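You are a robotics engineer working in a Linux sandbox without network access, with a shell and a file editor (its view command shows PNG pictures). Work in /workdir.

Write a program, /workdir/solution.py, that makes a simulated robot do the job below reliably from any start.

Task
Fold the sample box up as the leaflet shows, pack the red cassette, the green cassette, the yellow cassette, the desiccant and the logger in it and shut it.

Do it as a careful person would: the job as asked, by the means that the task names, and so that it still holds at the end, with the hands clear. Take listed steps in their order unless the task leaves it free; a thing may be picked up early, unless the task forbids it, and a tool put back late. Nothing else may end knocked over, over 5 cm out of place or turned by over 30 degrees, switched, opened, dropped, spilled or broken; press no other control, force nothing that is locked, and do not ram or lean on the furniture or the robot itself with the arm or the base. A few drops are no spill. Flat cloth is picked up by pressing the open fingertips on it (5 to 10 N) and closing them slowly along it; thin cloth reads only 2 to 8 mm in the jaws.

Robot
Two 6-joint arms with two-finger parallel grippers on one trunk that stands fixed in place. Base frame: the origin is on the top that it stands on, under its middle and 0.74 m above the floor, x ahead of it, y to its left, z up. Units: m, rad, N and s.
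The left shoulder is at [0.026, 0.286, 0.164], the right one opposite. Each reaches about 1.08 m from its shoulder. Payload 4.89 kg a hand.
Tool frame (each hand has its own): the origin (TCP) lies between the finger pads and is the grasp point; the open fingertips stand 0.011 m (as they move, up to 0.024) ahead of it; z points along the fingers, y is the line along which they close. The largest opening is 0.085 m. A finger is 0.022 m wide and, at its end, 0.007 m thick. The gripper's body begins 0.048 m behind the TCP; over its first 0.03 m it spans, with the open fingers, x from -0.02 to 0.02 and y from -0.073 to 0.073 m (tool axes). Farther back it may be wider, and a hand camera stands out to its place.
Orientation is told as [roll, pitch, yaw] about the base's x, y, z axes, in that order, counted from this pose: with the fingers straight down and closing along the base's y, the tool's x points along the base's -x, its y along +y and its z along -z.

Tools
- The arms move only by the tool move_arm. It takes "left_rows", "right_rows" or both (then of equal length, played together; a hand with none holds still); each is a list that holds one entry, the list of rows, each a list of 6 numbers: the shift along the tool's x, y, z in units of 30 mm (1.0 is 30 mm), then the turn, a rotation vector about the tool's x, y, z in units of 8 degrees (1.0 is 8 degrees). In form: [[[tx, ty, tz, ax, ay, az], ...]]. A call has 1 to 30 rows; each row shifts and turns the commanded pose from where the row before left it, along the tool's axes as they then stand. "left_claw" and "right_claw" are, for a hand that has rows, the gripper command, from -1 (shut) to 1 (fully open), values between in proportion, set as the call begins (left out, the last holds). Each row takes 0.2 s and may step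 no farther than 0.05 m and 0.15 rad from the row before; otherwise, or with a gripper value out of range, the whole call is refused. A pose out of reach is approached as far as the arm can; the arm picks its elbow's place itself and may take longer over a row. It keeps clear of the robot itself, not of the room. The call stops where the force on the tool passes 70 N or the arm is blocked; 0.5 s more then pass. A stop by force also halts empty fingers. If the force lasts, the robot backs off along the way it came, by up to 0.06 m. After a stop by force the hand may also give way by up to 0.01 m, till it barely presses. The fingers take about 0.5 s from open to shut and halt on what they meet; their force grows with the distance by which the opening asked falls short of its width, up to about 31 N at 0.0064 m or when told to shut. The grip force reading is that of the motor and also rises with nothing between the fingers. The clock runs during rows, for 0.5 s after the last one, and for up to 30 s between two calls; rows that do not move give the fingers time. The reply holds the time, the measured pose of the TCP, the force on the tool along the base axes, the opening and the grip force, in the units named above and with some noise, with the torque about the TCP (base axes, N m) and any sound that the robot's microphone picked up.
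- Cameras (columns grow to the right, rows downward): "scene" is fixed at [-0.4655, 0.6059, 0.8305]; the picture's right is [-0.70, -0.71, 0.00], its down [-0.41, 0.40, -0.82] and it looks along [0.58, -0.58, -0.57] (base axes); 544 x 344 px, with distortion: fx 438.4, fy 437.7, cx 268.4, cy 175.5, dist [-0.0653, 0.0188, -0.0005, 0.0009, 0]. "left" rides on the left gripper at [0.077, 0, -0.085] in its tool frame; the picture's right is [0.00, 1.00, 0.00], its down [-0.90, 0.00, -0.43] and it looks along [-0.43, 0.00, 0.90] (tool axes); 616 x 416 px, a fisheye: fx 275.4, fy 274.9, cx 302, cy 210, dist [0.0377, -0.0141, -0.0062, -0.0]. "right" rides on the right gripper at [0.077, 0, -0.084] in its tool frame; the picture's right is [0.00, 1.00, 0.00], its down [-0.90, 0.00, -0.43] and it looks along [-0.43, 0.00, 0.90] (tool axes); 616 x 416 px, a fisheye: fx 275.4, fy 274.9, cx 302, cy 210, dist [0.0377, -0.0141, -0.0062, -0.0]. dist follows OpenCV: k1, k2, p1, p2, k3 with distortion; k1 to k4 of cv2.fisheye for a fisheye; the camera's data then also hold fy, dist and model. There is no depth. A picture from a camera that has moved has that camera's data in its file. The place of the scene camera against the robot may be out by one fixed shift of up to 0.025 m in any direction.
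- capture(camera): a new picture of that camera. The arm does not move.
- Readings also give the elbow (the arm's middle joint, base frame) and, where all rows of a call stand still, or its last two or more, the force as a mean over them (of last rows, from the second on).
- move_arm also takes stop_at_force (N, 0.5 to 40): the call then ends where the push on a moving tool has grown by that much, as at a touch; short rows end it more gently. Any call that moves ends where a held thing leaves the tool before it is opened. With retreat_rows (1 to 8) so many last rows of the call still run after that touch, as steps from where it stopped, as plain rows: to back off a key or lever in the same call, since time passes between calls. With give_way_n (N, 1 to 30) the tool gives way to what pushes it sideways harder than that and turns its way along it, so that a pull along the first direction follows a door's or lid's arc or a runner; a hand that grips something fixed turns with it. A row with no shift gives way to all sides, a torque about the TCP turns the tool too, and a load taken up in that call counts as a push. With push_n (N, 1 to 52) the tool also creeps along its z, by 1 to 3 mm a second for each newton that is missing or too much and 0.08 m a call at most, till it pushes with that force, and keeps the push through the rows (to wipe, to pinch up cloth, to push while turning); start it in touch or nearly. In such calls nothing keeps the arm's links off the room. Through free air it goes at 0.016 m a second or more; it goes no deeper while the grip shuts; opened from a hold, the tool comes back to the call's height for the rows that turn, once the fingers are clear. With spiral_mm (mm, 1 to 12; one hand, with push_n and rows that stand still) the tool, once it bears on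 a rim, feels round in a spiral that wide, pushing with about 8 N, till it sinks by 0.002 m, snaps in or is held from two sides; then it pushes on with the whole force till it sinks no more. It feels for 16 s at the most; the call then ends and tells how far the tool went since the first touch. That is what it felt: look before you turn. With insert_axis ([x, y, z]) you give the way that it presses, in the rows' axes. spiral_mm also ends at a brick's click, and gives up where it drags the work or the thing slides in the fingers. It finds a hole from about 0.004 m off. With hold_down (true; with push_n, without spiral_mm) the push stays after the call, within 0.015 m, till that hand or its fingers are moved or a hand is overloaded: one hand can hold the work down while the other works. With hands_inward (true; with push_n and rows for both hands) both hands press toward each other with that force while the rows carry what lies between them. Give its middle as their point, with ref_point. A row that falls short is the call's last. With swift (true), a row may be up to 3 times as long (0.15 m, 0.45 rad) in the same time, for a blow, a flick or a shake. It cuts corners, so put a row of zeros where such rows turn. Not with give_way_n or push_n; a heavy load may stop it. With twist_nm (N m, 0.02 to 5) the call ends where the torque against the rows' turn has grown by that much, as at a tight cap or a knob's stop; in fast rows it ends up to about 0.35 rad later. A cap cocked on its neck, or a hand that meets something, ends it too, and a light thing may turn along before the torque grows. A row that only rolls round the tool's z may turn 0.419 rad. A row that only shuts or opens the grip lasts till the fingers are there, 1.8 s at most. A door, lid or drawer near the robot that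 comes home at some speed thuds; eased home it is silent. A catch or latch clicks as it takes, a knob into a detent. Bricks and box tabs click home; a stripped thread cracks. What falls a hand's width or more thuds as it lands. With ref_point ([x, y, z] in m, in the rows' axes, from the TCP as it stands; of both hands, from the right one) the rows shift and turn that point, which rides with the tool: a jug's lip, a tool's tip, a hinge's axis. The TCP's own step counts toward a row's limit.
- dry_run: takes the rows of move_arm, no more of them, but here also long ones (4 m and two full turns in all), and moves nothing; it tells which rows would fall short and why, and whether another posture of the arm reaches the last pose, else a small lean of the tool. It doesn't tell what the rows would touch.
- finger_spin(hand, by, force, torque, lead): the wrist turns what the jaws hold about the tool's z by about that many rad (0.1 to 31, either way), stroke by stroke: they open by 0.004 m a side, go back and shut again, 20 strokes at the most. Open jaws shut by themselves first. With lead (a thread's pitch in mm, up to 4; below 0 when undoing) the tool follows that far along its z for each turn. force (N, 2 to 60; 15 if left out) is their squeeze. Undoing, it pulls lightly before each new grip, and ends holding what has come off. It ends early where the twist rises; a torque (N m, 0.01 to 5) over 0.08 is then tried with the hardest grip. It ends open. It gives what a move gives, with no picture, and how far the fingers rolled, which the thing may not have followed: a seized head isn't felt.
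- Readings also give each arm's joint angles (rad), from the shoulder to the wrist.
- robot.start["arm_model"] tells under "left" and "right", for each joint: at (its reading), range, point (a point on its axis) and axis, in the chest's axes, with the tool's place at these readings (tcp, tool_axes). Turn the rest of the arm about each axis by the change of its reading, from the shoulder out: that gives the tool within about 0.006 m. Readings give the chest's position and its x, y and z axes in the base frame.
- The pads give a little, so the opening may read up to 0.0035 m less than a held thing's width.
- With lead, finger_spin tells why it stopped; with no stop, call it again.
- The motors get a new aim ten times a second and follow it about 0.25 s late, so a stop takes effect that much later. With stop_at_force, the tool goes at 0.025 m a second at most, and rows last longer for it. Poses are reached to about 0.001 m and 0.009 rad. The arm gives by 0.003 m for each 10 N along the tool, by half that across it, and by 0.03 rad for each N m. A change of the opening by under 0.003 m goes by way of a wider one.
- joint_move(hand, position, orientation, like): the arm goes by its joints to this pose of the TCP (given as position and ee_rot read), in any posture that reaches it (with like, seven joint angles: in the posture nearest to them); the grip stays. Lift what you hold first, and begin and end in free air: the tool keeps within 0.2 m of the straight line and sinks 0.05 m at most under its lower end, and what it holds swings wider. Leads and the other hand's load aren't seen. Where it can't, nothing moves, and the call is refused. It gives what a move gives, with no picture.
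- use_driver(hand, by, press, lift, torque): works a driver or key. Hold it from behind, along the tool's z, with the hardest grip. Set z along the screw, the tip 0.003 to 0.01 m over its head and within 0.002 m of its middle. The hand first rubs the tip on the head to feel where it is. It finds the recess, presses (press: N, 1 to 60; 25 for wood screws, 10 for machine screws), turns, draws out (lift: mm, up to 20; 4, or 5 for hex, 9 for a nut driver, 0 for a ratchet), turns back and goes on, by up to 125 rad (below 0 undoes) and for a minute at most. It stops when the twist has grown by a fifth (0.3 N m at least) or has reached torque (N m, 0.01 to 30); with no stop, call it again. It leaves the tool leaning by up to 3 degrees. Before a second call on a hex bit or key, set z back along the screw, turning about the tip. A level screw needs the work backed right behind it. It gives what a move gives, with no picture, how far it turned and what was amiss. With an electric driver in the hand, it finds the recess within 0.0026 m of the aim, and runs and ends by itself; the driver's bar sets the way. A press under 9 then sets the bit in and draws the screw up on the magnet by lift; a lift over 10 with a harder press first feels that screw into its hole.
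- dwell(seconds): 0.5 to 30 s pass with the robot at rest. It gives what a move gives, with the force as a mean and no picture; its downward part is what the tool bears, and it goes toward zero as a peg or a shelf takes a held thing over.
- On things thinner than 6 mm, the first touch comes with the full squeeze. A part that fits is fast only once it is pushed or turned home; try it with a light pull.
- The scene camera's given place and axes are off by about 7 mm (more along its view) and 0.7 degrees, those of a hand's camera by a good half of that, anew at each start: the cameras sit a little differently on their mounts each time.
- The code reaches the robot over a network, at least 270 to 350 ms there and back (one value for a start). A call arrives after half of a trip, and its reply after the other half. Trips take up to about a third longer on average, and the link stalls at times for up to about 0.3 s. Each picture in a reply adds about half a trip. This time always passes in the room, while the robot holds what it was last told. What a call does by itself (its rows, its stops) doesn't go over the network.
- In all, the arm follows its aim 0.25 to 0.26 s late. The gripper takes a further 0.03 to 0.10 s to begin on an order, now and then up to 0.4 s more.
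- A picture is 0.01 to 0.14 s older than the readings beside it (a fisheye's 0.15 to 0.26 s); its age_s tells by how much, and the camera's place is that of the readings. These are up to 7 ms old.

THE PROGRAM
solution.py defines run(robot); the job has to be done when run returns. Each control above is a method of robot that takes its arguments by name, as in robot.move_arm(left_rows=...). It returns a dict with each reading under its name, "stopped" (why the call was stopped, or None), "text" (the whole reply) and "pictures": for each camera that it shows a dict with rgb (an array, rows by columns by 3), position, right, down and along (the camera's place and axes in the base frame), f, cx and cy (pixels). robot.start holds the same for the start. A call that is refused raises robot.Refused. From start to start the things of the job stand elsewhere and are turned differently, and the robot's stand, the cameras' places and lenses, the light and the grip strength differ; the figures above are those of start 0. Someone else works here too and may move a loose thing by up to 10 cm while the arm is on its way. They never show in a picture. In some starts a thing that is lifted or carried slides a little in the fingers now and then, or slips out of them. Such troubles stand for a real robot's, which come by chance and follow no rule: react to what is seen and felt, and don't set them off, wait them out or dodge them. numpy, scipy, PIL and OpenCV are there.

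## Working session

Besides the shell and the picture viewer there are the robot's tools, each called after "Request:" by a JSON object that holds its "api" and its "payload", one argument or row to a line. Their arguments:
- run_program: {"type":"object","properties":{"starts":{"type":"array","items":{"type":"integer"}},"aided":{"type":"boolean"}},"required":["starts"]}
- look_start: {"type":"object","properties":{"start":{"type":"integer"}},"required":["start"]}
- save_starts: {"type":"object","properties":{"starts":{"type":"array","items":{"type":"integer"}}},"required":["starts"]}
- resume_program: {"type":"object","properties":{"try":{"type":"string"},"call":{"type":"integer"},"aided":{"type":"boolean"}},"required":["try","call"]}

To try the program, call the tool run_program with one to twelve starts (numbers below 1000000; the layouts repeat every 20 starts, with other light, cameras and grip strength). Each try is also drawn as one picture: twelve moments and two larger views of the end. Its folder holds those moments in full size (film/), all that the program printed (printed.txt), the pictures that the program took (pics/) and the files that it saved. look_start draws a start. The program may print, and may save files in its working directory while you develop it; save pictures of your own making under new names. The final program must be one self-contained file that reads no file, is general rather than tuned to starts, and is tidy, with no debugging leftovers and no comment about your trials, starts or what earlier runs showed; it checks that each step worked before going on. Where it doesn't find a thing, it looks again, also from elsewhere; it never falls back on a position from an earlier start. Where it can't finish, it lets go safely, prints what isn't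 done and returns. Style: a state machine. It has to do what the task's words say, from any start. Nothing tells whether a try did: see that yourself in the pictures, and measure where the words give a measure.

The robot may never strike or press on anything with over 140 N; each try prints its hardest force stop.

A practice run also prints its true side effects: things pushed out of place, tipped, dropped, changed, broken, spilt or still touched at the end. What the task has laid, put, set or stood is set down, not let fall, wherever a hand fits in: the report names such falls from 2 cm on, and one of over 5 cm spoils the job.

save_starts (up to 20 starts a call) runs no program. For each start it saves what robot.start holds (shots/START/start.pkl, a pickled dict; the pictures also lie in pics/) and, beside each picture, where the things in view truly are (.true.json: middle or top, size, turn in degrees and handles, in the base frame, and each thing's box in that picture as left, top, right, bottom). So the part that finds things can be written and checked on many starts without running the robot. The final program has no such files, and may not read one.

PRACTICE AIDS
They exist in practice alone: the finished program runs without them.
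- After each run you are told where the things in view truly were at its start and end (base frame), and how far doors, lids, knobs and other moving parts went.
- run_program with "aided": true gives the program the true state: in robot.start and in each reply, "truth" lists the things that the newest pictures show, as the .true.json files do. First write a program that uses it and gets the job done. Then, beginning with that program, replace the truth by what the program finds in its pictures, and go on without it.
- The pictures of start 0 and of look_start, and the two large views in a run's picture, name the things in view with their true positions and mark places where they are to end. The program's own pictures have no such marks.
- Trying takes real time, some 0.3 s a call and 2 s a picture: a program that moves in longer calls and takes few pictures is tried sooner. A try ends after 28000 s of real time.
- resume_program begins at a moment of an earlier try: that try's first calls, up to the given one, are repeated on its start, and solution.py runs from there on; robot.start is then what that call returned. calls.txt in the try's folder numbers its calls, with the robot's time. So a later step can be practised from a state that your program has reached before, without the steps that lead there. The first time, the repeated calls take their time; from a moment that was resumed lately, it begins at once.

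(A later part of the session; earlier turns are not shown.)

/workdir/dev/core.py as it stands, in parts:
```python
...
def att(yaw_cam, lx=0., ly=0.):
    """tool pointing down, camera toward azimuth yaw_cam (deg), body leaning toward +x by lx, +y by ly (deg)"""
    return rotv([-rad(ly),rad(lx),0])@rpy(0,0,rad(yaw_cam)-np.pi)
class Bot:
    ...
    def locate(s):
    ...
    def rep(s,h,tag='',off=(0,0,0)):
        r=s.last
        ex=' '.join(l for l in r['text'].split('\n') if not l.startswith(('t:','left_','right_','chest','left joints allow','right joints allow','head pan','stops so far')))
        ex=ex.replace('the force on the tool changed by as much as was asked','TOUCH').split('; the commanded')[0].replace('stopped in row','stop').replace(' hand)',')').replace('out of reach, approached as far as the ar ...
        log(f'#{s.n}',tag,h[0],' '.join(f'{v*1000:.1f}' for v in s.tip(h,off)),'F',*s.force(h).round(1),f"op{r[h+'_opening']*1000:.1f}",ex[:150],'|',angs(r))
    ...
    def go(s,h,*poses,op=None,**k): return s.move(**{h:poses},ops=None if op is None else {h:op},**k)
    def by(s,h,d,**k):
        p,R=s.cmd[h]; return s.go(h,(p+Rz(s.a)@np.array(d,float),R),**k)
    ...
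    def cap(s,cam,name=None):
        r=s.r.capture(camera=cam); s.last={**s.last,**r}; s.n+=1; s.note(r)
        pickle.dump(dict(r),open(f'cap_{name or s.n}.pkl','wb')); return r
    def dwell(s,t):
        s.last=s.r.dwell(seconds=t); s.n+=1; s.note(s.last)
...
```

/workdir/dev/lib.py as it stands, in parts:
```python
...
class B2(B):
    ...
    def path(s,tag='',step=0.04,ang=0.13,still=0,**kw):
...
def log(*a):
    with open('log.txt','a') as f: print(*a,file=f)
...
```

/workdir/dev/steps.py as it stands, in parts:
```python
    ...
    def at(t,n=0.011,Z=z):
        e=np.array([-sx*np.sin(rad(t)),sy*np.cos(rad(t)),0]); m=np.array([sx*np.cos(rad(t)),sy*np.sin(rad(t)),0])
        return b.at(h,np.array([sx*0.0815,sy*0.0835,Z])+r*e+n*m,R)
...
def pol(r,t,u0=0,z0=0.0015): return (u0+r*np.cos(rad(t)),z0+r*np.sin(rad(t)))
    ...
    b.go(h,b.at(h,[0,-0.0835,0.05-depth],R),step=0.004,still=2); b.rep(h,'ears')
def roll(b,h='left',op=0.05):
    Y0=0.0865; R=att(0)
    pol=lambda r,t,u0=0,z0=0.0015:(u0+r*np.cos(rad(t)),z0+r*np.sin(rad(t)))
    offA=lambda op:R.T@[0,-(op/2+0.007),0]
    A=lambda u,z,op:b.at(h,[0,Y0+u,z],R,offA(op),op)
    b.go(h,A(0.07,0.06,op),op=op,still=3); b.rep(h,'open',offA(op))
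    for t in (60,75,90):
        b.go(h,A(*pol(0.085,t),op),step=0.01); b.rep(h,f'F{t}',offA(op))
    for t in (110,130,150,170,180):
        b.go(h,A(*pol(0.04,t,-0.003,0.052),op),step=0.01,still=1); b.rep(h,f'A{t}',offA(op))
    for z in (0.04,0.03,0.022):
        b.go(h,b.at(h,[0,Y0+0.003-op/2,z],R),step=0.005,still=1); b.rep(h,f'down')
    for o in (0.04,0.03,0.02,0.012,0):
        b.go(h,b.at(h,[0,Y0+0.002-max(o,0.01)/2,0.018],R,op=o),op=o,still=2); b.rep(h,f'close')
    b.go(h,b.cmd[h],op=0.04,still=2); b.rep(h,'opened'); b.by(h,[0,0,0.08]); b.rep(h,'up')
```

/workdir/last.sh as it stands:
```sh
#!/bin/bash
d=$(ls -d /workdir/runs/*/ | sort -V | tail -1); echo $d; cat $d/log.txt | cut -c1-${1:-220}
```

```bash
cd /workdir; ./last.sh
```

```text
/workdir/runs/034_start11/
#5 edge l 2.1 191.4 -0.8 F 1.1 18.7 10.1 op0.1  | B(167,-18,0) LBE=88 LS=66 RBE=88 RFE=88 RS=67
#6 arc l 1.6 174.0 49.5 F 1.6 5.6 1.1 op0.1  | B(167,-18,1) FW=14 IW=14 LBE=88 LS=66 RBE=88 RFE=88 RS=67 WT=19
#7 up l 1.8 153.8 53.8 F -0.6 2.6 1.3 op0.1  | B(167,-18,1) FW=6 IW=13 LBE=88 LS=66 RBE=88 RFE=88 RS=67 WT=55
#8 rel l 2.1 199.0 6.0 F 0.1 -0.2 -0.6 op0.1  | B(167,-18,1) LBE=88 LS=66 RBE=88 RFE=88 RS=67 WT=25
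#9 up l 1.2 53.6 79.9 F -1.0 0.1 2.2 op0.1  | B(167,-18,1) FW=88 IW=8 LBE=88 LFE=103 RBE=88 RFE=103 RS=68 WT=45
#10 back l 1.5 164.8 69.6 F 0.5 -0.0 0.2 op0.1  | B(167,-18,1) FW=43 IW=1 LBE=88 LS=67 RBE=88 RFE=88 RS=68 WT=27
#13 above r -0.5 -83.3 77.1 F 0.2 0.3 -0.1 op85.4  | B(167,-18,1) FW=43 IW=1 LBE=88 LFE=89 RBE=88 RFE=88 RS=68 WT=27
#14 ears r -0.9 -84.5 45.0 F -0.8 -0.2 3.2 op87.4  | B(167,-18,1) FW=43 IW=1 LBE=87 LS=82 RBE=88 RFE=88 RS=81 WT=27
#15 ears r 0.1 -83.2 34.2 F 0.1 -0.8 6.4 op88.0  | B(167,-18,1) FW=43 IW=1 LBE=89 LS=91 RBE=89 RFE=88 RS=91 WT=27
#17 open l 1.3 154.6 59.7 F 0.4 0.8 0.0 op50.4  | B(167,-18,1) FW=43 IW=2 LBE=89 LFE=89 LS=91 RBE=89 RFE=88 RS=91
#18 F60 l 0.8 127.6 74.7 F 0.1 0.4 -0.6 op50.4  | B(167,-18,1) FW=56 IW=2 LBE=89 LFE=89 LS=91 RBE=89 RFE=88 RS=91
#19 F75 l 1.7 107.5 82.2 F -0.5 0.0 -0.2 op50.4  | B(167,-18,1) FW=67 IW=2 LBE=89 LFE=89 LS=91 RBE=89 RFE=89 RS=91
#20 F90 l 0.8 85.1 85.8 F -0.2 0.6 0.7 op50.4  | B(167,-18,1) FW=78 IW=3 LBE=89 LFE=89 LS=91 RBE=89 RFE=89 RS=91
#21 A110 l 1.8 68.3 88.1 F -0.4 1.1 0.5 op50.4  | B(167,-18,1) FW=86 IW=3 LBE=89 LFE=89 LS=91 RBE=90 RFE=90 RS=91
#22 A130 l 1.8 56.1 81.8 F -0.1 0.5 1.9 op50.4  | B(167,-18,1) FW=90 IW=5 LBE=89 LFE=90 LS=91 RBE=89 RFE=90 RS=91
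#23 A150 l 1.4 46.9 71.0 F 0.9 1.2 1.9 op50.4  | B(167,-18,1) FW=90 IW=9 LBE=89 LFE=90 LS=91 RBE=89 RFE=90 RS=91
#24 A170 l 1.6 42.6 59.1 F 0.3 1.5 2.2 op50.8  | B(167,-18,1) FW=90 IW=10 LBE=89 LFE=90 LS=91 RBE=89 RFE=90 RS=91
#25 A180 l 1.6 42.3 52.1 F 0.6 1.4 2.4 op50.8  | B(167,-18,1) FW=90 IW=10 LBE=89 LFE=90 LS=91 RBE=89 RFE=90 RS=91
#26 down l 2.4 62.9 39.9 F -0.9 0.9 1.7 op50.3  | B(167,-18,1) FW=90 IW=8 LBE=89 LFE=90 LS=91 RBE=89 RFE=90 RS=91
#27 down l 2.1 63.1 30.6 F -0.0 -0.4 4.6 op50.8  | B(167,-18,1) FW=90 IW=17 LBE=89 LFE=90 LS=91 RBE=89 RFE=90 RS=91
#28 down l 1.2 62.7 24.3 F -0.1 1.9 0.4 op64.3  | B(167,-18,1,tilt1) FW=81 IW=6 LBE=89 LFE=89 LS=91 RBE=90 RFE=89 RS=91
#29 close l 1.2 68.7 23.0 F -1.7 7.4 14.9 op51.0  | B(167,-19,1) FW=90 IW=9 LBE=89 LFE=90 LS=91 RBE=90 RFE=90 RS=92
#30 close l 1.3 71.3 23.2 F -4.6 2.4 10.3 op50.6  | B(167,-19,1) FW=87 IW=9 LBE=89 LFE=90 LS=91 RBE=90 RFE=90 RS=92
#31 close l 1.4 76.6 22.7 F -2.3 2.0 7.1 op50.6  | B(167,-19,1) FW=81 IW=10 LBE=89 LFE=89 LS=91 RBE=90 RFE=89 RS=92
#32 close l 1.6 80.8 22.0 F -1.5 2.2 5.7 op50.6  | B(167,-19,1) FW=76 IW=11 LBE=89 LFE=89 LS=91 RBE=90 RFE=89 RS=92
#33 close l 1.4 82.0 21.9 F -1.0 1.7 4.1 op50.6  | B(167,-19,1) FW=75 IW=12 LBE=89 LFE=89 LS=91 RBE=90 RFE=89 RS=92
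#34 opened l 1.7 82.3 23.4 F -0.5 2.2 6.4 op49.7  | B(167,-19,1) FW=75 IW=12 LBE=89 LFE=89 LS=91 RBE=90 RFE=89 RS=92
#36 up l -0.5 84.8 99.5 F -0.5 0.6 0.0 op39.3  | B(168,-19,1) FW=49 IW=8 LBE=90 LFE=89 LS=89 RBE=90 RFE=88 RS=90
```

```bash
cd /workdir; ls runs/034_start11/pics runs/034_start11/film; python - <<'E'
import cv2,glob,numpy as np
f=sorted(glob.glob('/workdir/runs/034_start11/pics/*.png'))[-3:]
ims=[cv2.imread(x) for x in f]; print(f)
ims=[cv2.resize(i,(900,int(900*i.shape[0]/i.shape[1]))) for i in ims]
ims[1]=cv2.resize(cv2.imread(f[1])[130:260,170:370],(900,ims[0].shape[0]),interpolation=cv2.INTER_CUBIC)
cv2.imwrite('/workdir/v/b.png',np.hstack(ims[:2]))
E
```

```text
runs/034_start11/film:
00_179s.png
01_190s.png
02_190s.png
03_202s.png
04_214s.png
05_214s.png
06_225s.png
07_225s.png
08_237s.png
09_246s.png
10_246s.png
11_247s.png

runs/034_start11/pics:
118_left.json
118_left.png
135_left.json
135_left.png
159_scene.json
159_scene.png
160_left.json
160_left.png
['/workdir/runs/034_start11/pics/135_left.png', '/workdir/runs/034_start11/pics/159_scene.png', '/workdir/runs/034_start11/pics/160_left.png']
```

View /workdir/v/b.png

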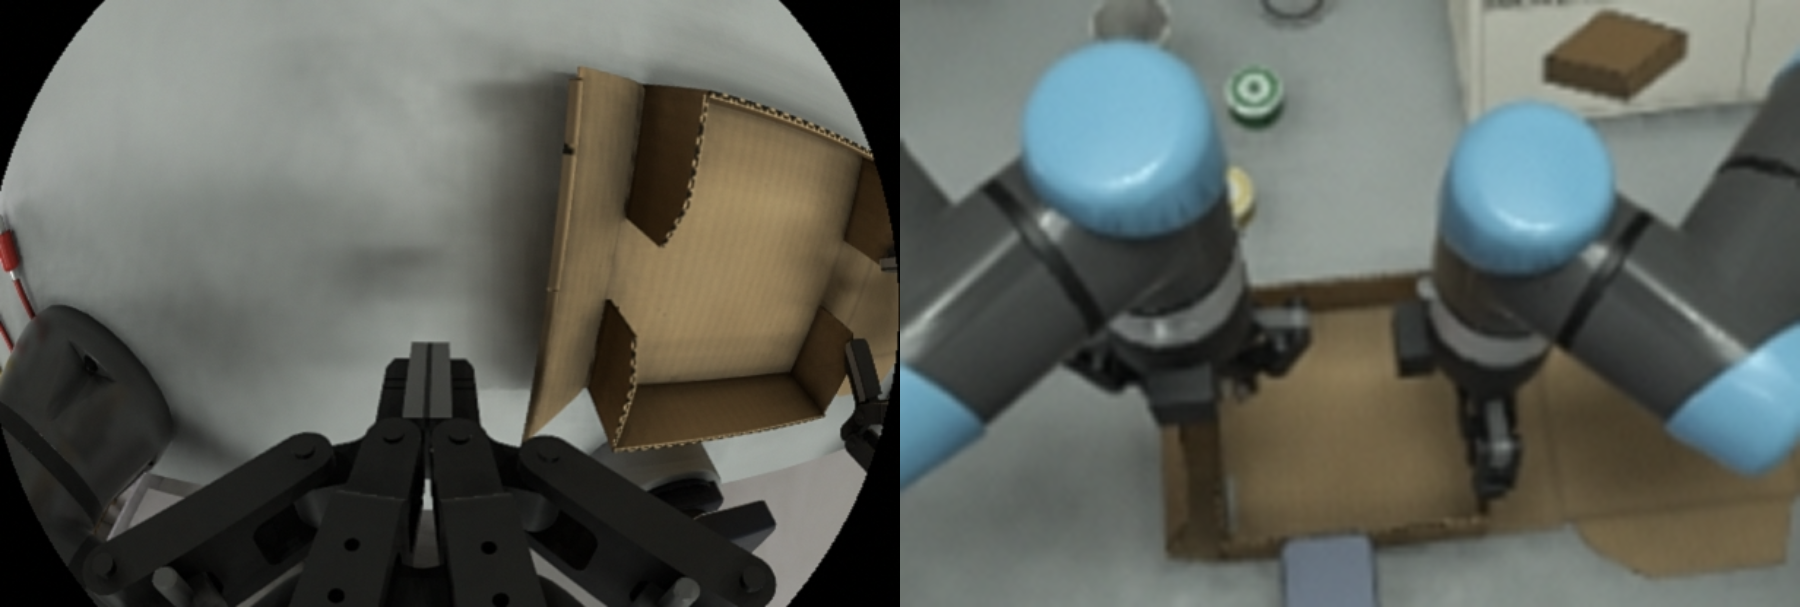

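```bash
cd /workdir; python - <<'E'
s=open('/workdir/dev/steps.py').read()
j=s.index('def roll(')
s=s[:j]+'''def roll(b,h='left',op=0.05):
    Y0=0.0865; R=att(0)
    offA=lambda op,e=0.007:R.T@[0,-(op/2+e),0]
    A=lambda u,z,op,e=0.007:b.at(h,[0,Y0+u,z],R,offA(op,e),op)
    b.go(h,A(0.07,0.06,op),op=op,still=3); b.rep(h,'open',offA(op))
    b.go(h,*[A(*pol(0.085,t),op) for t in (60,75,90)],*[A(*pol(0.037,t,-0.003,0.052),op) for t in (110,130,150,170)],step=0.01); b.rep(h,'over',offA(op))
    for t,o in ((190,0.05),(205,0.045),(220,0.04),(235,0.032),(250,0.024),(260,0.016),(270,0.008),(270,0)):
        u,z=pol(0.034,t,-0.0075,0.052)
        b.go(h,A(u,z,max(o,0.008),0),op=o,step=0.005,still=2); b.rep(h,f'A{t}',offA(o,0))
    b.go(h,b.cmd[h],op=0.04,still=2); b.rep(h,'opened'); b.by(h,[0,0,0.08]); b.rep(h,'up')
'''
open('/workdir/dev/steps.py','w').write(s)
E
cat > solution.py <<'E'
import sys; sys.path.insert(0,'/workdir/dev')
from steps import *
def run(robot):
    b=Bot(robot); b.op={'left':0,'right':0.085}; b.cap('left'); b.locate()
    roll(b); b.cap('scene'); b.cap('left')
E
sed -n 104,110p runs/034_start11/calls.txt
```

```text
104 207.9 s move_arm
105 209.9 s move_arm
106 211.7 s move_arm
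107 211.9 s capture
108 213.7 s move_arm
109 215.3 s move_arm
110 216.7 s move_arm
```

Request:
{"api": "resume_program", "payload": {
  "try": "034_start11",
  "call": 106,
  "aided": true
}}

```text
start 11: the program ran to its end; ended at 235 s after 15 calls; force stops 0; side effects: sample box right back ear is still touched; sample box left back ear is still touched; picture: runs/035_start11/film.png
truly, at the start (base frame, m): sample box middle [0.149, -0.244, 0.002], turned -163.0 degrees; red cassette middle [0.44, 0.359, 0.016], turned -123.0 degrees; sample box inside top [0.149, -0.246, 0.003], turned -163.0 degrees; green cassette middle [0.416, 0.028, 0.016], turned -44.0 degrees; yellow cassette middle [0.335, 0.054, 0.016], turned -41.0 degrees; desiccant middle [0.335, 0.224, 0.015], turned 68.0 degrees; logger middle [0.575, 0.084, 0.01], turned 126.0 degrees; leaflet middle [0.48, -0.339, 0.133], turned -89.0 degrees; salt pot middle [0.459, 0.115, 0.03], turned -79.0 degrees; weighing dish middle [0.579, 0.275, 0.012], turned -95.0 degrees; spare beaker middle [0.518, -0.005, 0.048], turned -93.0 degrees; sample box left back ear middle [0.283, -0.32, 0.002], turned to 0.0 degrees (shut 90.0, open 0.0); sample box left side middle [0.251, -0.213, 0.002], turned to 0.0 degrees (shut 90.0, open 0.0); sample box left lid wing middle [0.306, -0.428, 0.002], turned to 0.0 degrees (shut 90.0, open 0.0); sample box left front ear middle [0.218, -0.106, 0.002], turned to -0.0 degrees (shut 90.0, open 0.0); sample box back wall middle [0.182, -0.351, 0.002], turned to -0.0 degrees (shut 90.0, open 0.0)
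truly, at the end (base frame, m): sample box middle [0.167, -0.016, 0.002], turned -179.0 degrees; red cassette middle [0.44, 0.359, 0.016], turned -123.0 degrees; sample box inside top [0.167, -0.017, 0.003], turned -179.0 degrees; green cassette middle [0.416, 0.028, 0.016], turned -44.0 degrees; yellow cassette middle [0.335, 0.054, 0.016], turned -41.0 degrees; desiccant middle [0.335, 0.224, 0.015], turned 68.0 degrees; logger middle [0.575, 0.084, 0.01], turned 126.0 degrees; sample box back wall middle [0.168, -0.127, 0.002], turned to 0.1 degrees (shut 90.0, open 0.0); sample box right back ear middle [0.115, -0.101, 0.026], turned to 86.0 degrees (shut 90.0, open 0.0); sample box left back ear middle [0.221, -0.1, 0.026], turned to 85.4 degrees (shut 90.0, open 0.0); sample box inner wall middle [0.166, 0.079, 0.061], turned to 39.1 degrees (shut 90.0, open 0.0); sample box wall top middle [0.166, 0.101, 0.044], turned to 56.8 degrees (shut 90.0, open 0.0); sample box front wall middle [0.166, 0.087, 0.021], turned to 51.9 degrees (shut 90.0, open 0.0); sample box right front ear middle [0.115, 0.068, 0.026], turned to 88.5 degrees (shut 90.0, open 0.0); sample box left front ear middle [0.218, 0.069, 0.026], turned to 89.3 degrees (shut 90.0, open 0.0); sample box right side middle [0.086, -0.016, 0.027], turned to 91.6 degrees (shut 90.0, open 0.0)
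truly, parts that move: sample box left back ear turns from 90 (shut) to 0 (open) degrees: 0 at the start, 0 to 88.8 on the way, 85.4 at the end; sample box left side turns from 90 (shut) to 0 (open) degrees: 0 at the start, 0 to 91.2 on the way, 91.2 at the end; sample box left lid wing turns from 90 (shut) to 0 (open) degrees: 0 at the start, 0 to 0 on the way, 0 at the end; sample box left front ear turns from 90 (shut) to 0 (open) degrees: -0 at the start, -0 to 103.1 on the way, 89.3 at the end; sample box back wall turns from 90 (shut) to 0 (open) degrees: -0 at the start, -0 to 0.5 on the way, 0.1 at the end; sample box right back ear turns from 90 (shut) to 0 (open) degrees: 88.1 at the start, 86 to 89.3 on the way, 86 at the end; sample box right side turns from 90 (shut) to 0 (open) degrees: 66.8 at the start, 66.8 to 91.6 on the way, 91.6 at the end; sample box inner wall turns from 90 (shut) to 0 (open) degrees: 0 at the start, 0 to 71.3 on the way, 39.1 at the end
```

```bash
cd /workdir; ./last.sh
```

```text
/workdir/runs/035_start11/
#2 open l -0.6 156.2 59.9 F 0.1 -0.7 -0.5 op50.5  | B(167,-18,1) FW=43 IW=1 LBE=89 LFE=89 LS=91 RBE=89 RFE=88 RS=91
#3 over l 0.2 47.1 59.2 F 0.7 1.5 3.0 op50.5  | B(167,-18,1) FW=90 IW=10 LBE=89 LFE=90 LS=91 RBE=89 RFE=90 RS=91
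#4 A190 l -0.1 46.2 47.3 F -0.1 0.8 1.6 op51.1  | B(167,-18,1) FW=90 IW=10 LBE=89 LFE=90 LS=91 RBE=89 RFE=90 RS=91
#5 A205 l -0.2 48.4 39.2 F 0.4 -0.7 4.2 op46.0  | B(167,-18,1) FW=90 IW=12 LBE=89 LFE=90 LS=91 RBE=89 RFE=90 RS=91
#6 A220 l 0.2 52.0 32.6 F -0.9 -1.0 4.8 op40.8  | B(167,-18,1) FW=90 IW=26 LBE=89 LFE=90 LS=91 RBE=89 RFE=90 RS=91
#7 A235 l 0.2 58.5 25.4 F -0.6 -1.9 3.8 op32.8  | B(168,-17,1) FW=90 IW=40 LBE=88 LFE=90 LS=91 RBE=88 RFE=90 RS=91
#8 A250 l 0.2 65.7 21.7 F -0.2 -2.8 3.7 op24.1  | B(167,-17,1) FW=90 IW=54 LBE=88 LFE=90 LS=91 RBE=88 RFE=90 RS=91
#9 A260 l 0.0 72.2 21.1 F 0.7 -0.9 7.9 op20.5  | B(167,-17,1) FW=89 IW=62 LBE=87 LFE=90 LS=91 RBE=88 RFE=90 RS=91
#10 A270 l 0.2 76.6 21.4 F 0.2 -3.5 7.3 op19.3  | B(167,-16,1) FW=89 IW=69 LBE=86 LFE=90 LS=91 RBE=87 RFE=90 RS=92
#11 A270 l 0.3 80.8 21.4 F -0.5 -3.9 6.3 op19.3  | B(167,-16,1) FW=89 IW=71 LBE=86 LFE=90 LS=91 RBE=87 RFE=90 RS=92
#12 opened l 0.6 81.2 24.0 F -0.4 -1.2 1.4 op41.0  | B(167,-17,1) FW=87 IW=60 LBE=87 LFE=90 LS=91 RBE=87 RFE=90 RS=92
#13 up l -1.7 83.0 99.0 F -0.4 0.0 0.3 op40.6  | B(167,-16,1) FW=52 IW=39 LBE=85 LFE=89 LS=91 RBE=86 RFE=88 RS=92
```

```bash
cd /workdir; sed -i 's/f"op{r\[h+._opening.\]\*1000:.1f}",ex\[:150\]/f"op{r[h+"_opening"]*1000:.1f} g{r[h+"_grasp_force"]:.0f}",ex[:150]/' dev/core.py; grep -n grasp dev/core.py; tail -16 runs/035_start11/calls.txt
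cat > solution.py <<'E'
import sys; sys.path.insert(0,'/workdir/dev')
from steps import *
def run(robot):
    b=Bot(robot); b.op={'left':0,'right':0.085}; b.cap('left'); b.locate(); b.rep('left')
    b.cap('scene'); b.rep('left'); b.cap('right'); b.rep('left')
    for n,t in b.T.items():
        if 'now' in t: log(n,t)
E
```

```text
42:        log(f'#{s.n}',tag,h[0],' '.join(f'{v*1000:.1f}' for v in s.tip(h,off)),'F',*s.force(h).round(1),f"op{r[h+"_opening"]*1000:.1f} g{r[h+"_grasp_force"]:.0f}",ex[:150],'|',angs(r))
106 211.7 s move_arm
107 211.9 s capture
108 213.7 s move_arm
109 218.1 s move_arm
110 220.1 s move_arm
111 221.7 s move_arm
112 223.3 s move_arm
113 224.8 s move_arm
114 226.4 s move_arm
115 227.8 s move_arm
116 229.2 s move_arm
117 230.6 s move_arm
118 233.1 s move_arm
119 234.3 s move_arm
120 234.6 s capture
121 235.0 s capture
```

Request:
{"api": "resume_program", "payload": {
  "try": "035_start11",
  "call": 117,
  "aided": true
}}

```text
start 11: the program ran to its end; ended at 232 s after 3 calls; force stops 0; side effects: sample box front is still touched; sample box inner is still touched; sample box right back ear is still touched; sample box left back ear is still touched; picture: runs/036_start11/film.png
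truly, at the start (base frame, m): sample box middle [0.149, -0.244, 0.002], turned -163.0 degrees; red cassette middle [0.44, 0.359, 0.016], turned -123.0 degrees; sample box inside top [0.149, -0.246, 0.003], turned -163.0 degrees; green cassette middle [0.416, 0.028, 0.016], turned -44.0 degrees; yellow cassette middle [0.335, 0.054, 0.016], turned -41.0 degrees; desiccant middle [0.335, 0.224, 0.015], turned 68.0 degrees; logger middle [0.575, 0.084, 0.01], turned 126.0 degrees; leaflet middle [0.48, -0.339, 0.133], turned -89.0 degrees; salt pot middle [0.459, 0.115, 0.03], turned -79.0 degrees; weighing dish middle [0.579, 0.275, 0.012], turned -95.0 degrees; spare beaker middle [0.518, -0.005, 0.048], turned -93.0 degrees; sample box left back ear middle [0.283, -0.32, 0.002], turned to 0.0 degrees (shut 90.0, open 0.0); sample box left side middle [0.251, -0.213, 0.002], turned to 0.0 degrees (shut 90.0, open 0.0); sample box left lid wing middle [0.306, -0.428, 0.002], turned to 0.0 degrees (shut 90.0, open 0.0); sample box left front ear middle [0.218, -0.106, 0.002], turned to -0.0 degrees (shut 90.0, open 0.0); sample box back wall middle [0.182, -0.351, 0.002], turned to -0.0 degrees (shut 90.0, open 0.0)
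truly, at the end (base frame, m): sample box middle [0.167, -0.016, 0.002], turned -179.0 degrees; red cassette middle [0.44, 0.359, 0.016], turned -123.0 degrees; sample box inside top [0.167, -0.018, 0.003], turned -179.0 degrees; green cassette middle [0.416, 0.028, 0.016], turned -44.0 degrees; yellow cassette middle [0.335, 0.054, 0.016], turned -41.0 degrees; desiccant middle [0.335, 0.224, 0.015], turned 68.0 degrees; logger middle [0.575, 0.084, 0.01], turned 126.0 degrees; sample box wall top middle [0.166, 0.068, 0.052], turned to 89.7 degrees (shut 90.0, open 0.0); sample box inner wall middle [0.167, 0.057, 0.028], turned to 72.7 degrees (shut 90.0, open 0.0); sample box front wall middle [0.166, 0.071, 0.027], turned to 88.7 degrees (shut 90.0, open 0.0); sample box back wall middle [0.168, -0.128, 0.002], turned to 0.1 degrees (shut 90.0, open 0.0); sample box left front ear middle [0.218, 0.068, 0.026], turned to 89.6 degrees (shut 90.0, open 0.0); sample box right back ear middle [0.115, -0.101, 0.026], turned to 87.0 degrees (shut 90.0, open 0.0); sample box left back ear middle [0.221, -0.101, 0.026], turned to 86.4 degrees (shut 90.0, open 0.0); sample box right side middle [0.086, -0.017, 0.027], turned to 91.5 degrees (shut 90.0, open 0.0); sample box left side middle [0.248, -0.015, 0.027], turned to 91.0 degrees (shut 90.0, open 0.0)
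truly, parts that move: sample box left back ear turns from 90 (shut) to 0 (open) degrees: 0 at the start, 0 to 88.8 on the way, 86.4 at the end; sample box left side turns from 90 (shut) to 0 (open) degrees: 0 at the start, 0 to 91 on the way, 91 at the end; sample box left lid wing turns from 90 (shut) to 0 (open) degrees: 0 at the start, 0 to 0 on the way, 0 at the end; sample box left front ear turns from 90 (shut) to 0 (open) degrees: -0 at the start, -0 to 90 on the way, 89.6 at the end; sample box back wall turns from 90 (shut) to 0 (open) degrees: -0 at the start, -0 to 0.3 on the way, 0.1 at the end; sample box inner wall turns from 90 (shut) to 0 (open) degrees: 1.4 at the start, 1.4 to 72.7 on the way, 72.7 at the end; sample box right back ear turns from 90 (shut) to 0 (open) degrees: 89.2 at the start, 87 to 89.3 on the way, 87 at the end; sample box wall top turns from 90 (shut) to 0 (open) degrees: 26.6 at the start, 26.6 to 98.8 on the way, 89.7 at the end
```

```bash
cd /workdir; ./last.sh 400; cat > dev/show.py <<'E'
import cv2,glob,numpy as np,sys,os
d=sorted(glob.glob('/workdir/runs/*/'),key=lambda p:int(os.path.basename(p[:-1]).split('_')[0]))[-1]
a=sys.argv[1:]
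if a and not a[0].lstrip('-').isdigit(): d='/workdir/runs/'+a.pop(0)+'/'
f=sorted(glob.glob(d+'pics/*.png'),key=lambda p:int(os.path.basename(p).split('_')[0]))
f=[f[int(i)] for i in a] if a else f[-2:]
print(f)
W=900 if len(f)<=4 else 616
ims=[cv2.resize(cv2.imread(x),(W,int(W*416/616)),interpolation=cv2.INTER_CUBIC) for x in f]
n=2 if len(f)<=4 else 3
while len(ims)%n and len(ims)>1: ims.append(ims[0]*0)
cv2.imwrite('/workdir/v/b.png',np.vstack([np.hstack(ims[i:i+n]) for i in range(0,len(ims),n)]))
E
python dev/show.py -3 -1
```

```text
/workdir/runs/036_start11/
#1  l 0.4 79.1 21.3 F -0.1 -4.1 5.9 op19.5 g34 taken | B(167,-16,1) FW=89 IW=72 LBE=86 LFE=90 RBE=87 RFE=90 RS=92 WT=90
#2  l 0.4 79.1 21.3 F -0.1 -4.1 5.9 op19.5 g34 taken | B(167,-16,1) FW=89 IW=72 LBE=86 LFE=90 RBE=87 RFE=90 RS=92 WT=90
#3  l 0.4 79.1 21.3 F -0.1 -4.1 5.9 op19.5 g34 taken | B(167,-16,1) FW=89 IW=72 LBE=86 LFE=90 LS=91 RBE=87 RS=92 WT=90
wall top {'name': 'sample box wall top', 'centre': [0.166, 0.068, 0.052], 'moves': 'turns', 'axis': [1.0, 0.01, 0.0], 'pivot': [0.166, 0.071, 0.052], 'now': 89.9, 'shut_open': [90.0, 0.0]}
inner wall {'name': 'sample box inner wall', 'centre': [0.167, 0.057, 0.028], 'handles': [[0.167, 0.051, 0.013]], 'moves': 'turns', 'axis': [1.0, 0.01, 0.0], 'pivot': [0.166, 0.065, 0.052], 'now': 72.4, 'shut_open': [90.0, 0.0]}
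front wall {'name': 'sample box front wall', 'centre': [0.166, 0.071, 0.027], 'moves': 'turns', 'axis': [1.0, 0.01, 0.0], 'pivot': [0.166, 0.07, 0.002], 'now': 88.7, 'shut_open': [90.0, 0.0]}
back wall {'name': 'sample box back wall', 'centre': [0.168, -0.128, 0.002], 'moves': 'turns', 'axis': [-1.0, -0.01, 0.0], 'pivot': [0.168, -0.103, 0.001], 'now': 0.1, 'shut_open': [90.0, 0.0]}
left front ear {'name': 'sample box left front ear', 'centre': [0.218, 0.068, 0.026], 'handles': [[0.196, 0.068, 0.016]], 'moves': 'turns', 'axis': [-0.02, 0.0, 1.0], 'pivot': [0.247, 0.068, 0.027], 'now': 89.6, 'shut_open': [90.0, 0.0]}
right front ear {'name': 'sample box right front ear', 'centre': [0.115, 0.067, 0.026], 'handles': [[0.137, 0.067, 0.021]], 'moves': 'turns', 'axis': [-0.03, 0.0, -1.0], 'pivot': [0.086, 0.066, 0.027], 'now': 89.6, 'shut_open': [90.0, 0.0]}
right back ear {'name': 'sample box right back ear', 'centre': [0.115, -0.101, 0.026], 'handles': [[0.137, -0.102, 0.021]], 'moves': 'turns', 'axis': [0.03, 0.0, 1.0], 'pivot': [0.087, -0.1, 0.027], 'now': 87.0, 'shut_open': [90.0, 0.0]}
left back ear {'name': 'sample box left back ear', 'centre': [0.221, -0.101, 0.026], 'handles': [[0.2, -0.102, 0.016]], 'moves': 'turns', 'axis': [0.02, 0.0, -1.0], 'pivot': [0.249, -0.099, 0.027], 'now': 86.4, 'shut_open': [90.0, 0.0]}
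right side {'name': 'sample box right side', 'centre': [0.086, -0.017, 0.027], 'moves': 'turns', 'axis': [-0.01, 1.0, 0.0], 'pivot': [0.086, -0.017, 0.002], 'now': 91.5, 'shut_open': [90.0, 0.0]}
left side {'name': 'sample box left side', 'centre': [0.248, -0.015, 0.027], 'moves': 'turns', 'axis': [0.01, -1.0, 0.0], 'pivot': [0.249, -0.015, 0.002], 'now': 91.0, 'shut_open': [90.0, 0.0]}
['/workdir/runs/036_start11/pics/150_left.png', '/workdir/runs/036_start11/pics/152_right.png']
```

View /workdir/v/b.png

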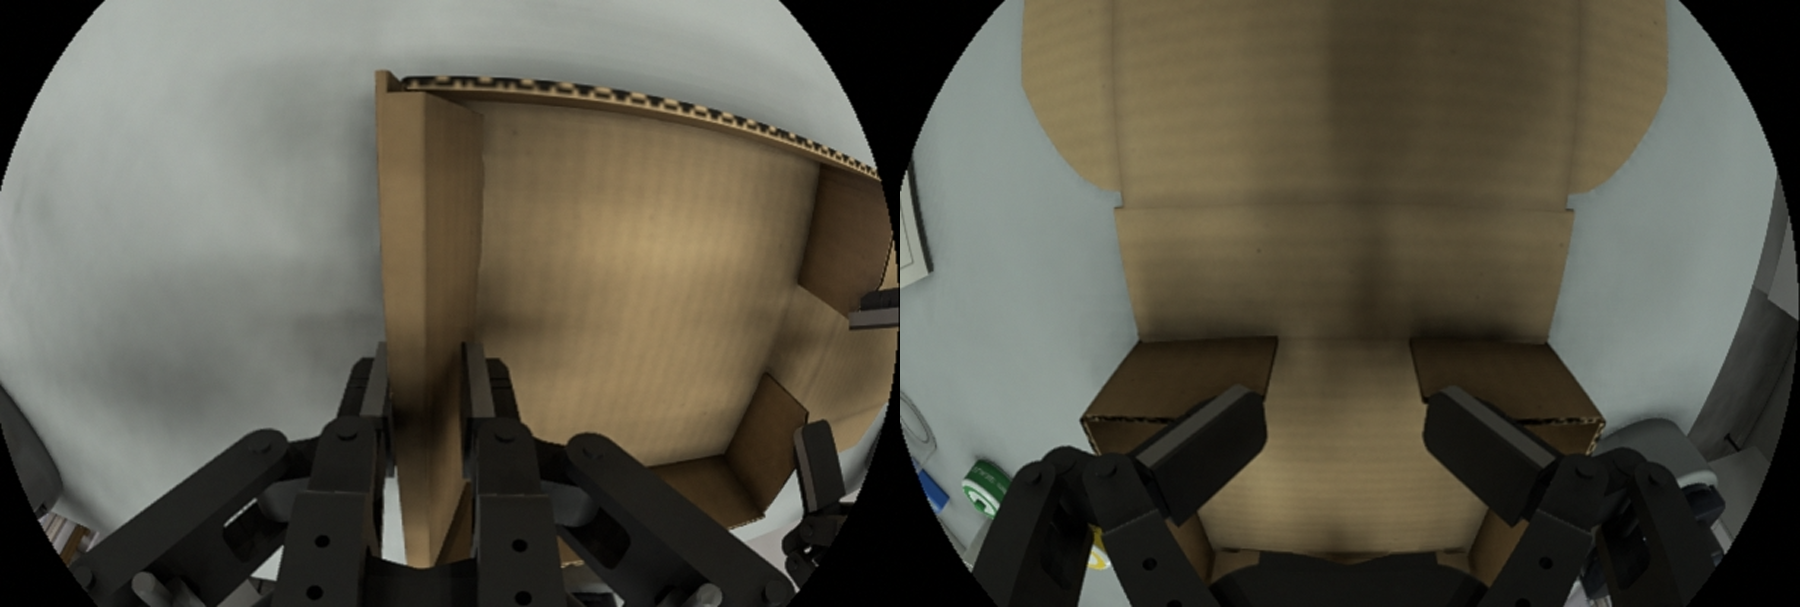

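```bash
cd /workdir; cat > solution.py <<'E'
import sys; sys.path.insert(0,'/workdir/dev')
from steps import *
def run(robot):
    b=Bot(robot); b.op={'left':0,'right':0.085}; b.cap('left'); b.locate(); b.rep('left')
    h='left'; R=att(0); Y0=0.0865
    b.go(h,b.at(h,[0,Y0+0.002-0.016,0.02],R,op=0.032),op=0.032,still=2); b.rep(h,'open')
    b.go(h,b.at(h,[0,Y0+0.002-0.016,0.007],R),step=0.005,still=2); b.rep(h,'low')
    b.go(h,b.at(h,[0,Y0+0.002-0.010,0.006],R,op=0.01),op=0,step=0.003,still=4); b.rep(h,'pinch')
    b.go(h,b.at(h,[0,Y0+0.002-0.005,0.006],R,op=0.01),op=0,step=0.003,still=4); b.rep(h,'pinch')
    b.dwell(2); b.rep(h,'dwell'); log(b.last['text'])
    b.cap('left')
    b.go(h,b.cmd[h],op=0.04,still=2); b.rep(h,'opened'); b.by(h,[0,0,0.08]); b.rep(h,'up'); b.cap('left')
E
```

```text
(no output)
```

Request:
{"api": "resume_program", "payload": {
  "try": "035_start11",
  "call": 115,
  "aided": true
}}

```text
start 11: the program ran to its end; ended at 242 s after 10 calls; force stops 0; side effects: sample box right back ear is still touched; sample box left back ear is still touched; picture: runs/037_start11/film.png
truly, at the start (base frame, m): sample box middle [0.149, -0.244, 0.002], turned -163.0 degrees; red cassette middle [0.44, 0.359, 0.016], turned -123.0 degrees; sample box inside top [0.149, -0.246, 0.003], turned -163.0 degrees; green cassette middle [0.416, 0.028, 0.016], turned -44.0 degrees; yellow cassette middle [0.335, 0.054, 0.016], turned -41.0 degrees; desiccant middle [0.335, 0.224, 0.015], turned 68.0 degrees; logger middle [0.575, 0.084, 0.01], turned 126.0 degrees; leaflet middle [0.48, -0.339, 0.133], turned -89.0 degrees; salt pot middle [0.459, 0.115, 0.03], turned -79.0 degrees; weighing dish middle [0.579, 0.275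, 0.012], turned -95.0 degrees; spare beaker middle [0.518, -0.005, 0.048], turned -93.0 degrees; sample box left back ear middle [0.283, -0.32, 0.002], turned to 0.0 degrees (shut 90.0, open 0.0); sample box left side middle [0.251, -0.213, 0.002], turned to 0.0 degrees (shut 90.0, open 0.0); sample box left lid wing middle [0.306, -0.428, 0.002], turned to 0.0 degrees (shut 90.0, open 0.0); sample box left front ear middle [0.218, -0.106, 0.002], turned to -0.0 degrees (shut 90.0, open 0.0); sample box back wall middle [0.182, -0.351, 0.002], turned to -0.0 degrees (shut 90.0, open 0.0)
truly, at the end (base frame, m): sample box middle [0.167, -0.016, 0.002], turned -179.0 degrees; red cassette middle [0.44, 0.359, 0.016], turned -123.0 degrees; sample box inside top [0.167, -0.017, 0.003], turned -179.0 degrees; green cassette middle [0.416, 0.028, 0.016], turned -44.0 degrees; yellow cassette middle [0.335, 0.054, 0.016], turned -41.0 degrees; desiccant middle [0.335, 0.224, 0.015], turned 68.0 degrees; logger middle [0.575, 0.084, 0.01], turned 126.0 degrees; sample box back wall middle [0.168, -0.128, 0.002], turned to 0.1 degrees (shut 90.0, open 0.0); sample box wall top middle [0.166, 0.068, 0.052], turned to 76.1 degrees (shut 90.0, open 0.0); sample box right back ear middle [0.115, -0.102, 0.026], turned to 84.8 degrees (shut 90.0, open 0.0); sample box left back ear middle [0.221, -0.101, 0.026], turned to 83.7 degrees (shut 90.0, open 0.0); sample box inner wall middle [0.166, 0.064, 0.028], turned to 102.8 degrees (shut 90.0, open 0.0); sample box front wall middle [0.166, 0.071, 0.027], turned to 89.6 degrees (shut 90.0, open 0.0); sample box left front ear middle [0.218, 0.068, 0.026], turned to 89.6 degrees (shut 90.0, open 0.0); sample box right side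 middle [0.086, -0.017, 0.027], turned to 91.5 degrees (shut 90.0, open 0.0); sample box left side middle [0.248, -0.015, 0.027], turned to 91.3 degrees (shut 90.0, open 0.0)
truly, parts that move: sample box left back ear turns from 90 (shut) to 0 (open) degrees: 0 at the start, 0 to 90.4 on the way, 83.7 at the end; sample box left side turns from 90 (shut) to 0 (open) degrees: 0 at the start, 0 to 91.3 on the way, 91.3 at the end; sample box left lid wing turns from 90 (shut) to 0 (open) degrees: 0 at the start, 0 to 0 on the way, 0 at the end; sample box left front ear turns from 90 (shut) to 0 (open) degrees: -0 at the start, -0 to 90 on the way, 89.6 at the end; sample box back wall turns from 90 (shut) to 0 (open) degrees: -0 at the start, -0 to 0.3 on the way, 0.1 at the end; sample box inner wall turns from 90 (shut) to 0 (open) degrees: 1.4 at the start, 1.4 to 109.5 on the way, 102.8 at the end; sample box right back ear turns from 90 (shut) to 0 (open) degrees: 89.2 at the start, 84.7 to 91.8 on the way, 84.8 at the end; sample box wall top turns from 90 (shut) to 0 (open) degrees: 26.6 at the start, 26.6 to 98.8 on the way, 76.1 at the end
```

```bash
cd /workdir; ./last.sh 200
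```

```text
/workdir/runs/037_start11/
#1  l 0.2 78.3 21.1 F 0.8 -1.0 7.5 op20.7 g20 taken | B(167,-17,1) FW=89 IW=62 LBE=87 LFE=90 RBE=87 RFE=90 RS=91 WT=97
#2 open l -0.3 73.6 17.5 F 0.3 -1.6 0.9 op32.5 g1  | B(167,-17,1) FW=88 IW=51 LBE=87 LFE=90 RBE=87 RFE=90 RS=92 WT=96
#3 low l 0.1 73.4 5.5 F 0.4 -2.4 0.8 op32.8 g1  | B(167,-17,1) FW=89 IW=56 LBE=87 LFE=90 RBE=87 RFE=90 RS=92 WT=97
#4 pinch l -0.2 79.0 5.5 F -1.4 -3.1 2.9 op9.3 g39  | B(167,-21,1) FW=90 IW=110 LBE=90 LFE=90 RBE=92 RFE=90 RS=92 WT=71
#5 pinch l 0.2 83.5 5.3 F 0.5 -4.2 3.9 op9.3 g39  | B(167,-16,1) FW=90 IW=109 LBE=85 LFE=90 RBE=86 RFE=90 RS=92 WT=71
#6 dwell l 0.1 84.1 5.2 F -1.7 0.9 11.4 op9.3 g39  | B(167,-16,1) FW=90 IW=108 LBE=84 LFE=90 RBE=85 RFE=90 RS=92 WT=72
t: 238.4
left_position: [0.1661, 0.0674, 0.0297]
left_ee_rot: [-0.009, 0.0, -3.129]
left_force: [-1.7, 0.9, 11.4]
left_mean force: [-0.19, -1.81, 6.14]
left_wrist_torque: [-0.14, 0.31, -0.17]
left_opening: 0.0093
left_grasp_force: 38.7
left_joint angles: [0.909, 0.031, 0.0, 2.478, 2.503, 1.576, -2.22]
left_elbow: [0.0611, 0.4048, 0.591]
right_position: [0.1679, -0.1014, 0.0453]
right_ee_rot: [0.002, -0.002, 1.581]
right_force: [-0.3, -0.3, 7.4]
right_mean force: [-0.4, 0.47, 7.05]
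right_wrist_torque: [-0.01, -0.02, -0.01]
right_opening: 0.0881
right_grasp_force: 0.1
right_joint angles: [0.833, -0.106, 0.0, 2.546, 2.44, 1.567, -0.749]
right_elbow: [0.0244, -0.4487, 0.5851]
chest position: [-0.0, 0.0, 0.164]
chest axes: [[1.0, 0.0, 0.0001], [0.0, 1.0, 0.0], [-0.0001, 0.0, 1.0]]
head pan, tilt: [-0.079, 1.127]
#8 opened l -0.1 84.5 5.8 F 0.1 -0.2 0.0 op40.2 g0  | B(167,-16,1) FW=90 IW=104 LBE=84 LFE=90 LS=91 RBE=85 RFE=90 RS=92 WT=75
#9 up l 0.9 84.5 86.3 F 0.2 -0.6 -0.6 op40.2 g0  | B(167,-16,1) FW=90 IW=103 LBE=84 LFE=90 LS=91 RBE=85 RFE=90 RS=92 WT=76
```

```bash
cd /workdir; cat > solution.py <<'E'
import sys; sys.path.insert(0,'/workdir/dev')
from steps import *
def run(robot):
    b=Bot(robot); b.op={'left':0.04,'right':0.085}; b.cap('left'); b.locate(); b.rep('left')
    h='left'; R=att(0,5); Y0=0.0865
    b.go(h,b.at(h,[0,Y0-0.006,0.07],R,op=0),op=0,still=2); b.rep(h,'above')
    for z in (0.056,0.052,0.048,0.044):
        b.go(h,b.at(h,[0,Y0-0.006,z],R),step=0.003,still=2); b.rep(h,'press')
    b.by(h,[0,0,0.04]); b.rep(h,'up')
    b.go(h,b.at(h,[0,0.2,0.15],att(90))); b.cap('left')
    b.by('right',[0,0,0.08]); b.go('right',b.at('right',[0,0,0.1],att(-90))); b.go('right',b.at('right',[0,0.0,0.08],att(-90,0,-30))); b.cap('right'); b.rep('right')
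E
```

```text
(no output)
```

Request:
{"api": "resume_program", "payload": {
  "try": "037_start11",
  "call": 124,
  "aided": true
}}

```text
start 11: the program ran to its end; ended at 260 s after 13 calls; force stops 0; side effects: none; picture: runs/038_start11/film.png
truly, at the start (base frame, m): sample box middle [0.149, -0.244, 0.002], turned -163.0 degrees; red cassette middle [0.44, 0.359, 0.016], turned -123.0 degrees; sample box inside top [0.149, -0.246, 0.003], turned -163.0 degrees; green cassette middle [0.416, 0.028, 0.016], turned -44.0 degrees; yellow cassette middle [0.335, 0.054, 0.016], turned -41.0 degrees; desiccant middle [0.335, 0.224, 0.015], turned 68.0 degrees; logger middle [0.575, 0.084, 0.01], turned 126.0 degrees; leaflet middle [0.48, -0.339, 0.133], turned -89.0 degrees; salt pot middle [0.459, 0.115, 0.03], turned -79.0 degrees; weighing dish middle [0.579, 0.275, 0.012], turned -95.0 degrees; spare beaker middle [0.518, -0.005, 0.048], turned -93.0 degrees; sample box left back ear middle [0.283, -0.32, 0.002], turned to 0.0 degrees (shut 90.0, open 0.0); sample box left side middle [0.251, -0.213, 0.002], turned to 0.0 degrees (shut 90.0, open 0.0); sample box left lid wing middle [0.306, -0.428, 0.002], turned to 0.0 degrees (shut 90.0, open 0.0); sample box left front ear middle [0.218, -0.106, 0.002], turned to -0.0 degrees (shut 90.0, open 0.0); sample box back wall middle [0.182, -0.351, 0.002], turned to -0.0 degrees (shut 90.0, open 0.0)
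truly, at the end (base frame, m): sample box middle [0.167, -0.016, 0.002], turned -179.0 degrees; red cassette middle [0.44, 0.359, 0.016], turned -123.0 degrees; sample box inside top [0.167, -0.017, 0.003], turned -179.0 degrees; green cassette middle [0.416, 0.028, 0.016], turned -44.0 degrees; yellow cassette middle [0.335, 0.054, 0.016], turned -41.0 degrees; desiccant middle [0.335, 0.224, 0.015], turned 68.0 degrees; logger middle [0.575, 0.084, 0.01], turned 126.0 degrees; sample box wall top middle [0.166, 0.068, 0.051], turned to 92.9 degrees (shut 90.0, open 0.0); sample box right side middle [0.086, -0.017, 0.027], turned to 91.5 degrees (shut 90.0, open 0.0); sample box left side middle [0.248, -0.015, 0.027], turned to 91.3 degrees (shut 90.0, open 0.0); sample box inner wall middle [0.166, 0.064, 0.027], turned to 86.3 degrees (shut 90.0, open 0.0); sample box front wall middle [0.166, 0.071, 0.027], turned to 89.5 degrees (shut 90.0, open 0.0); sample box right back ear middle [0.115, -0.103, 0.026], turned to 83.8 degrees (shut 90.0, open 0.0); sample box left back ear middle [0.221, -0.102, 0.026], turned to 82.8 degrees (shut 90.0, open 0.0); sample box right front ear middle [0.115, 0.067, 0.026], turned to 89.6 degrees (shut 90.0, open 0.0); sample box left front ear middle [0.218, 0.068, 0.026], turned to 89.6 degrees (shut 90.0, open 0.0)
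truly, parts that move: sample box left back ear turns from 90 (shut) to 0 (open) degrees: 0 at the start, 0 to 90.4 on the way, 82.8 at the end; sample box left side turns from 90 (shut) to 0 (open) degrees: 0 at the start, 0 to 91.3 on the way, 91.3 at the end; sample box left lid wing turns from 90 (shut) to 0 (open) degrees: 0 at the start, 0 to 0 on the way, 0 at the end; sample box left front ear turns from 90 (shut) to 0 (open) degrees: -0 at the start, -0 to 89.6 on the way, 89.6 at the end; sample box back wall turns from 90 (shut) to 0 (open) degrees: -0 at the start, -0 to 0.1 on the way, 0 at the end; sample box wall top turns from 90 (shut) to 0 (open) degrees: 97.1 at the start, 70.7 to 97.2 on the way, 92.9 at the end; sample box inner wall turns from 90 (shut) to 0 (open) degrees: 61.9 at the start, 50.6 to 109.5 on the way, 86.3 at the end; sample box front wall turns from 90 (shut) to 0 (open) degrees: 88.9 at the start, 88.4 to 90.5 on the way, 89.5 at the end
```

```bash
cd /workdir; ./last.sh 200; python dev/show.py
```

```text
/workdir/runs/038_start11/
#1  l 0.8 83.8 86.3 F 0.3 -0.6 -0.9 op40.1 g0 taken | B(167,-16,1) FW=90 IW=103 LBE=84 LS=91 RBE=85 RS=92 WT=76
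#2 above l 0.6 80.4 69.7 F -0.7 -0.7 -0.3 op0.0 g30  | B(167,-16,1) FW=90 IW=102 LBE=84 LS=91 RBE=85 RS=92 WT=76
#3 press l -0.6 79.7 55.2 F -0.0 -0.3 0.0 op0.0 g30  | B(167,-16,1) FW=90 IW=102 LBE=84 LS=91 RBE=85 RS=92 WT=77
#4 sound l -0.4 80.4 53.9 F -0.9 0.0 6.1 op0.0 g29 heard: click, click | B(167,-16,1) FW=90 IW=98 LBE=84 LS=91 RBE=85 RS=92 WT=82
#4 press l -0.4 80.4 53.9 F -0.9 0.0 6.1 op0.0 g29 heard: click, click | B(167,-16,1) FW=90 IW=98 LBE=84 LS=91 RBE=85 RS=92 WT=82
#5 press l -0.4 79.1 53.3 F -4.3 -0.1 16.0 op0.0 g28  | B(167,-16,1) FW=90 IW=94 LBE=84 LS=91 RBE=85 RS=92 WT=85
#6 press l -0.4 79.1 52.3 F -7.1 2.8 26.6 op0.0 g29  | B(167,-16,1) FW=90 IW=86 LBE=84 LS=91 RBE=85 RS=92 WT=94
#7 up l -0.8 81.0 82.8 F 0.3 0.2 -0.1 op0.0 g30  | B(167,-16,1) FW=90 IW=86 LBE=84 LS=91 RBE=85 RS=92 WT=93
#13  r -0.7 -0.3 77.1 F 0.9 0.2 0.5 op85.3 g0 taken | B(167,-16,1) FW=90 IW=86 LBE=83 LFE=90 LS=91 RBE=84 RFE=90 RS=92 WT=93
['/workdir/runs/038_start11/pics/169_left.png', '/workdir/runs/038_start11/pics/173_right.png']
```

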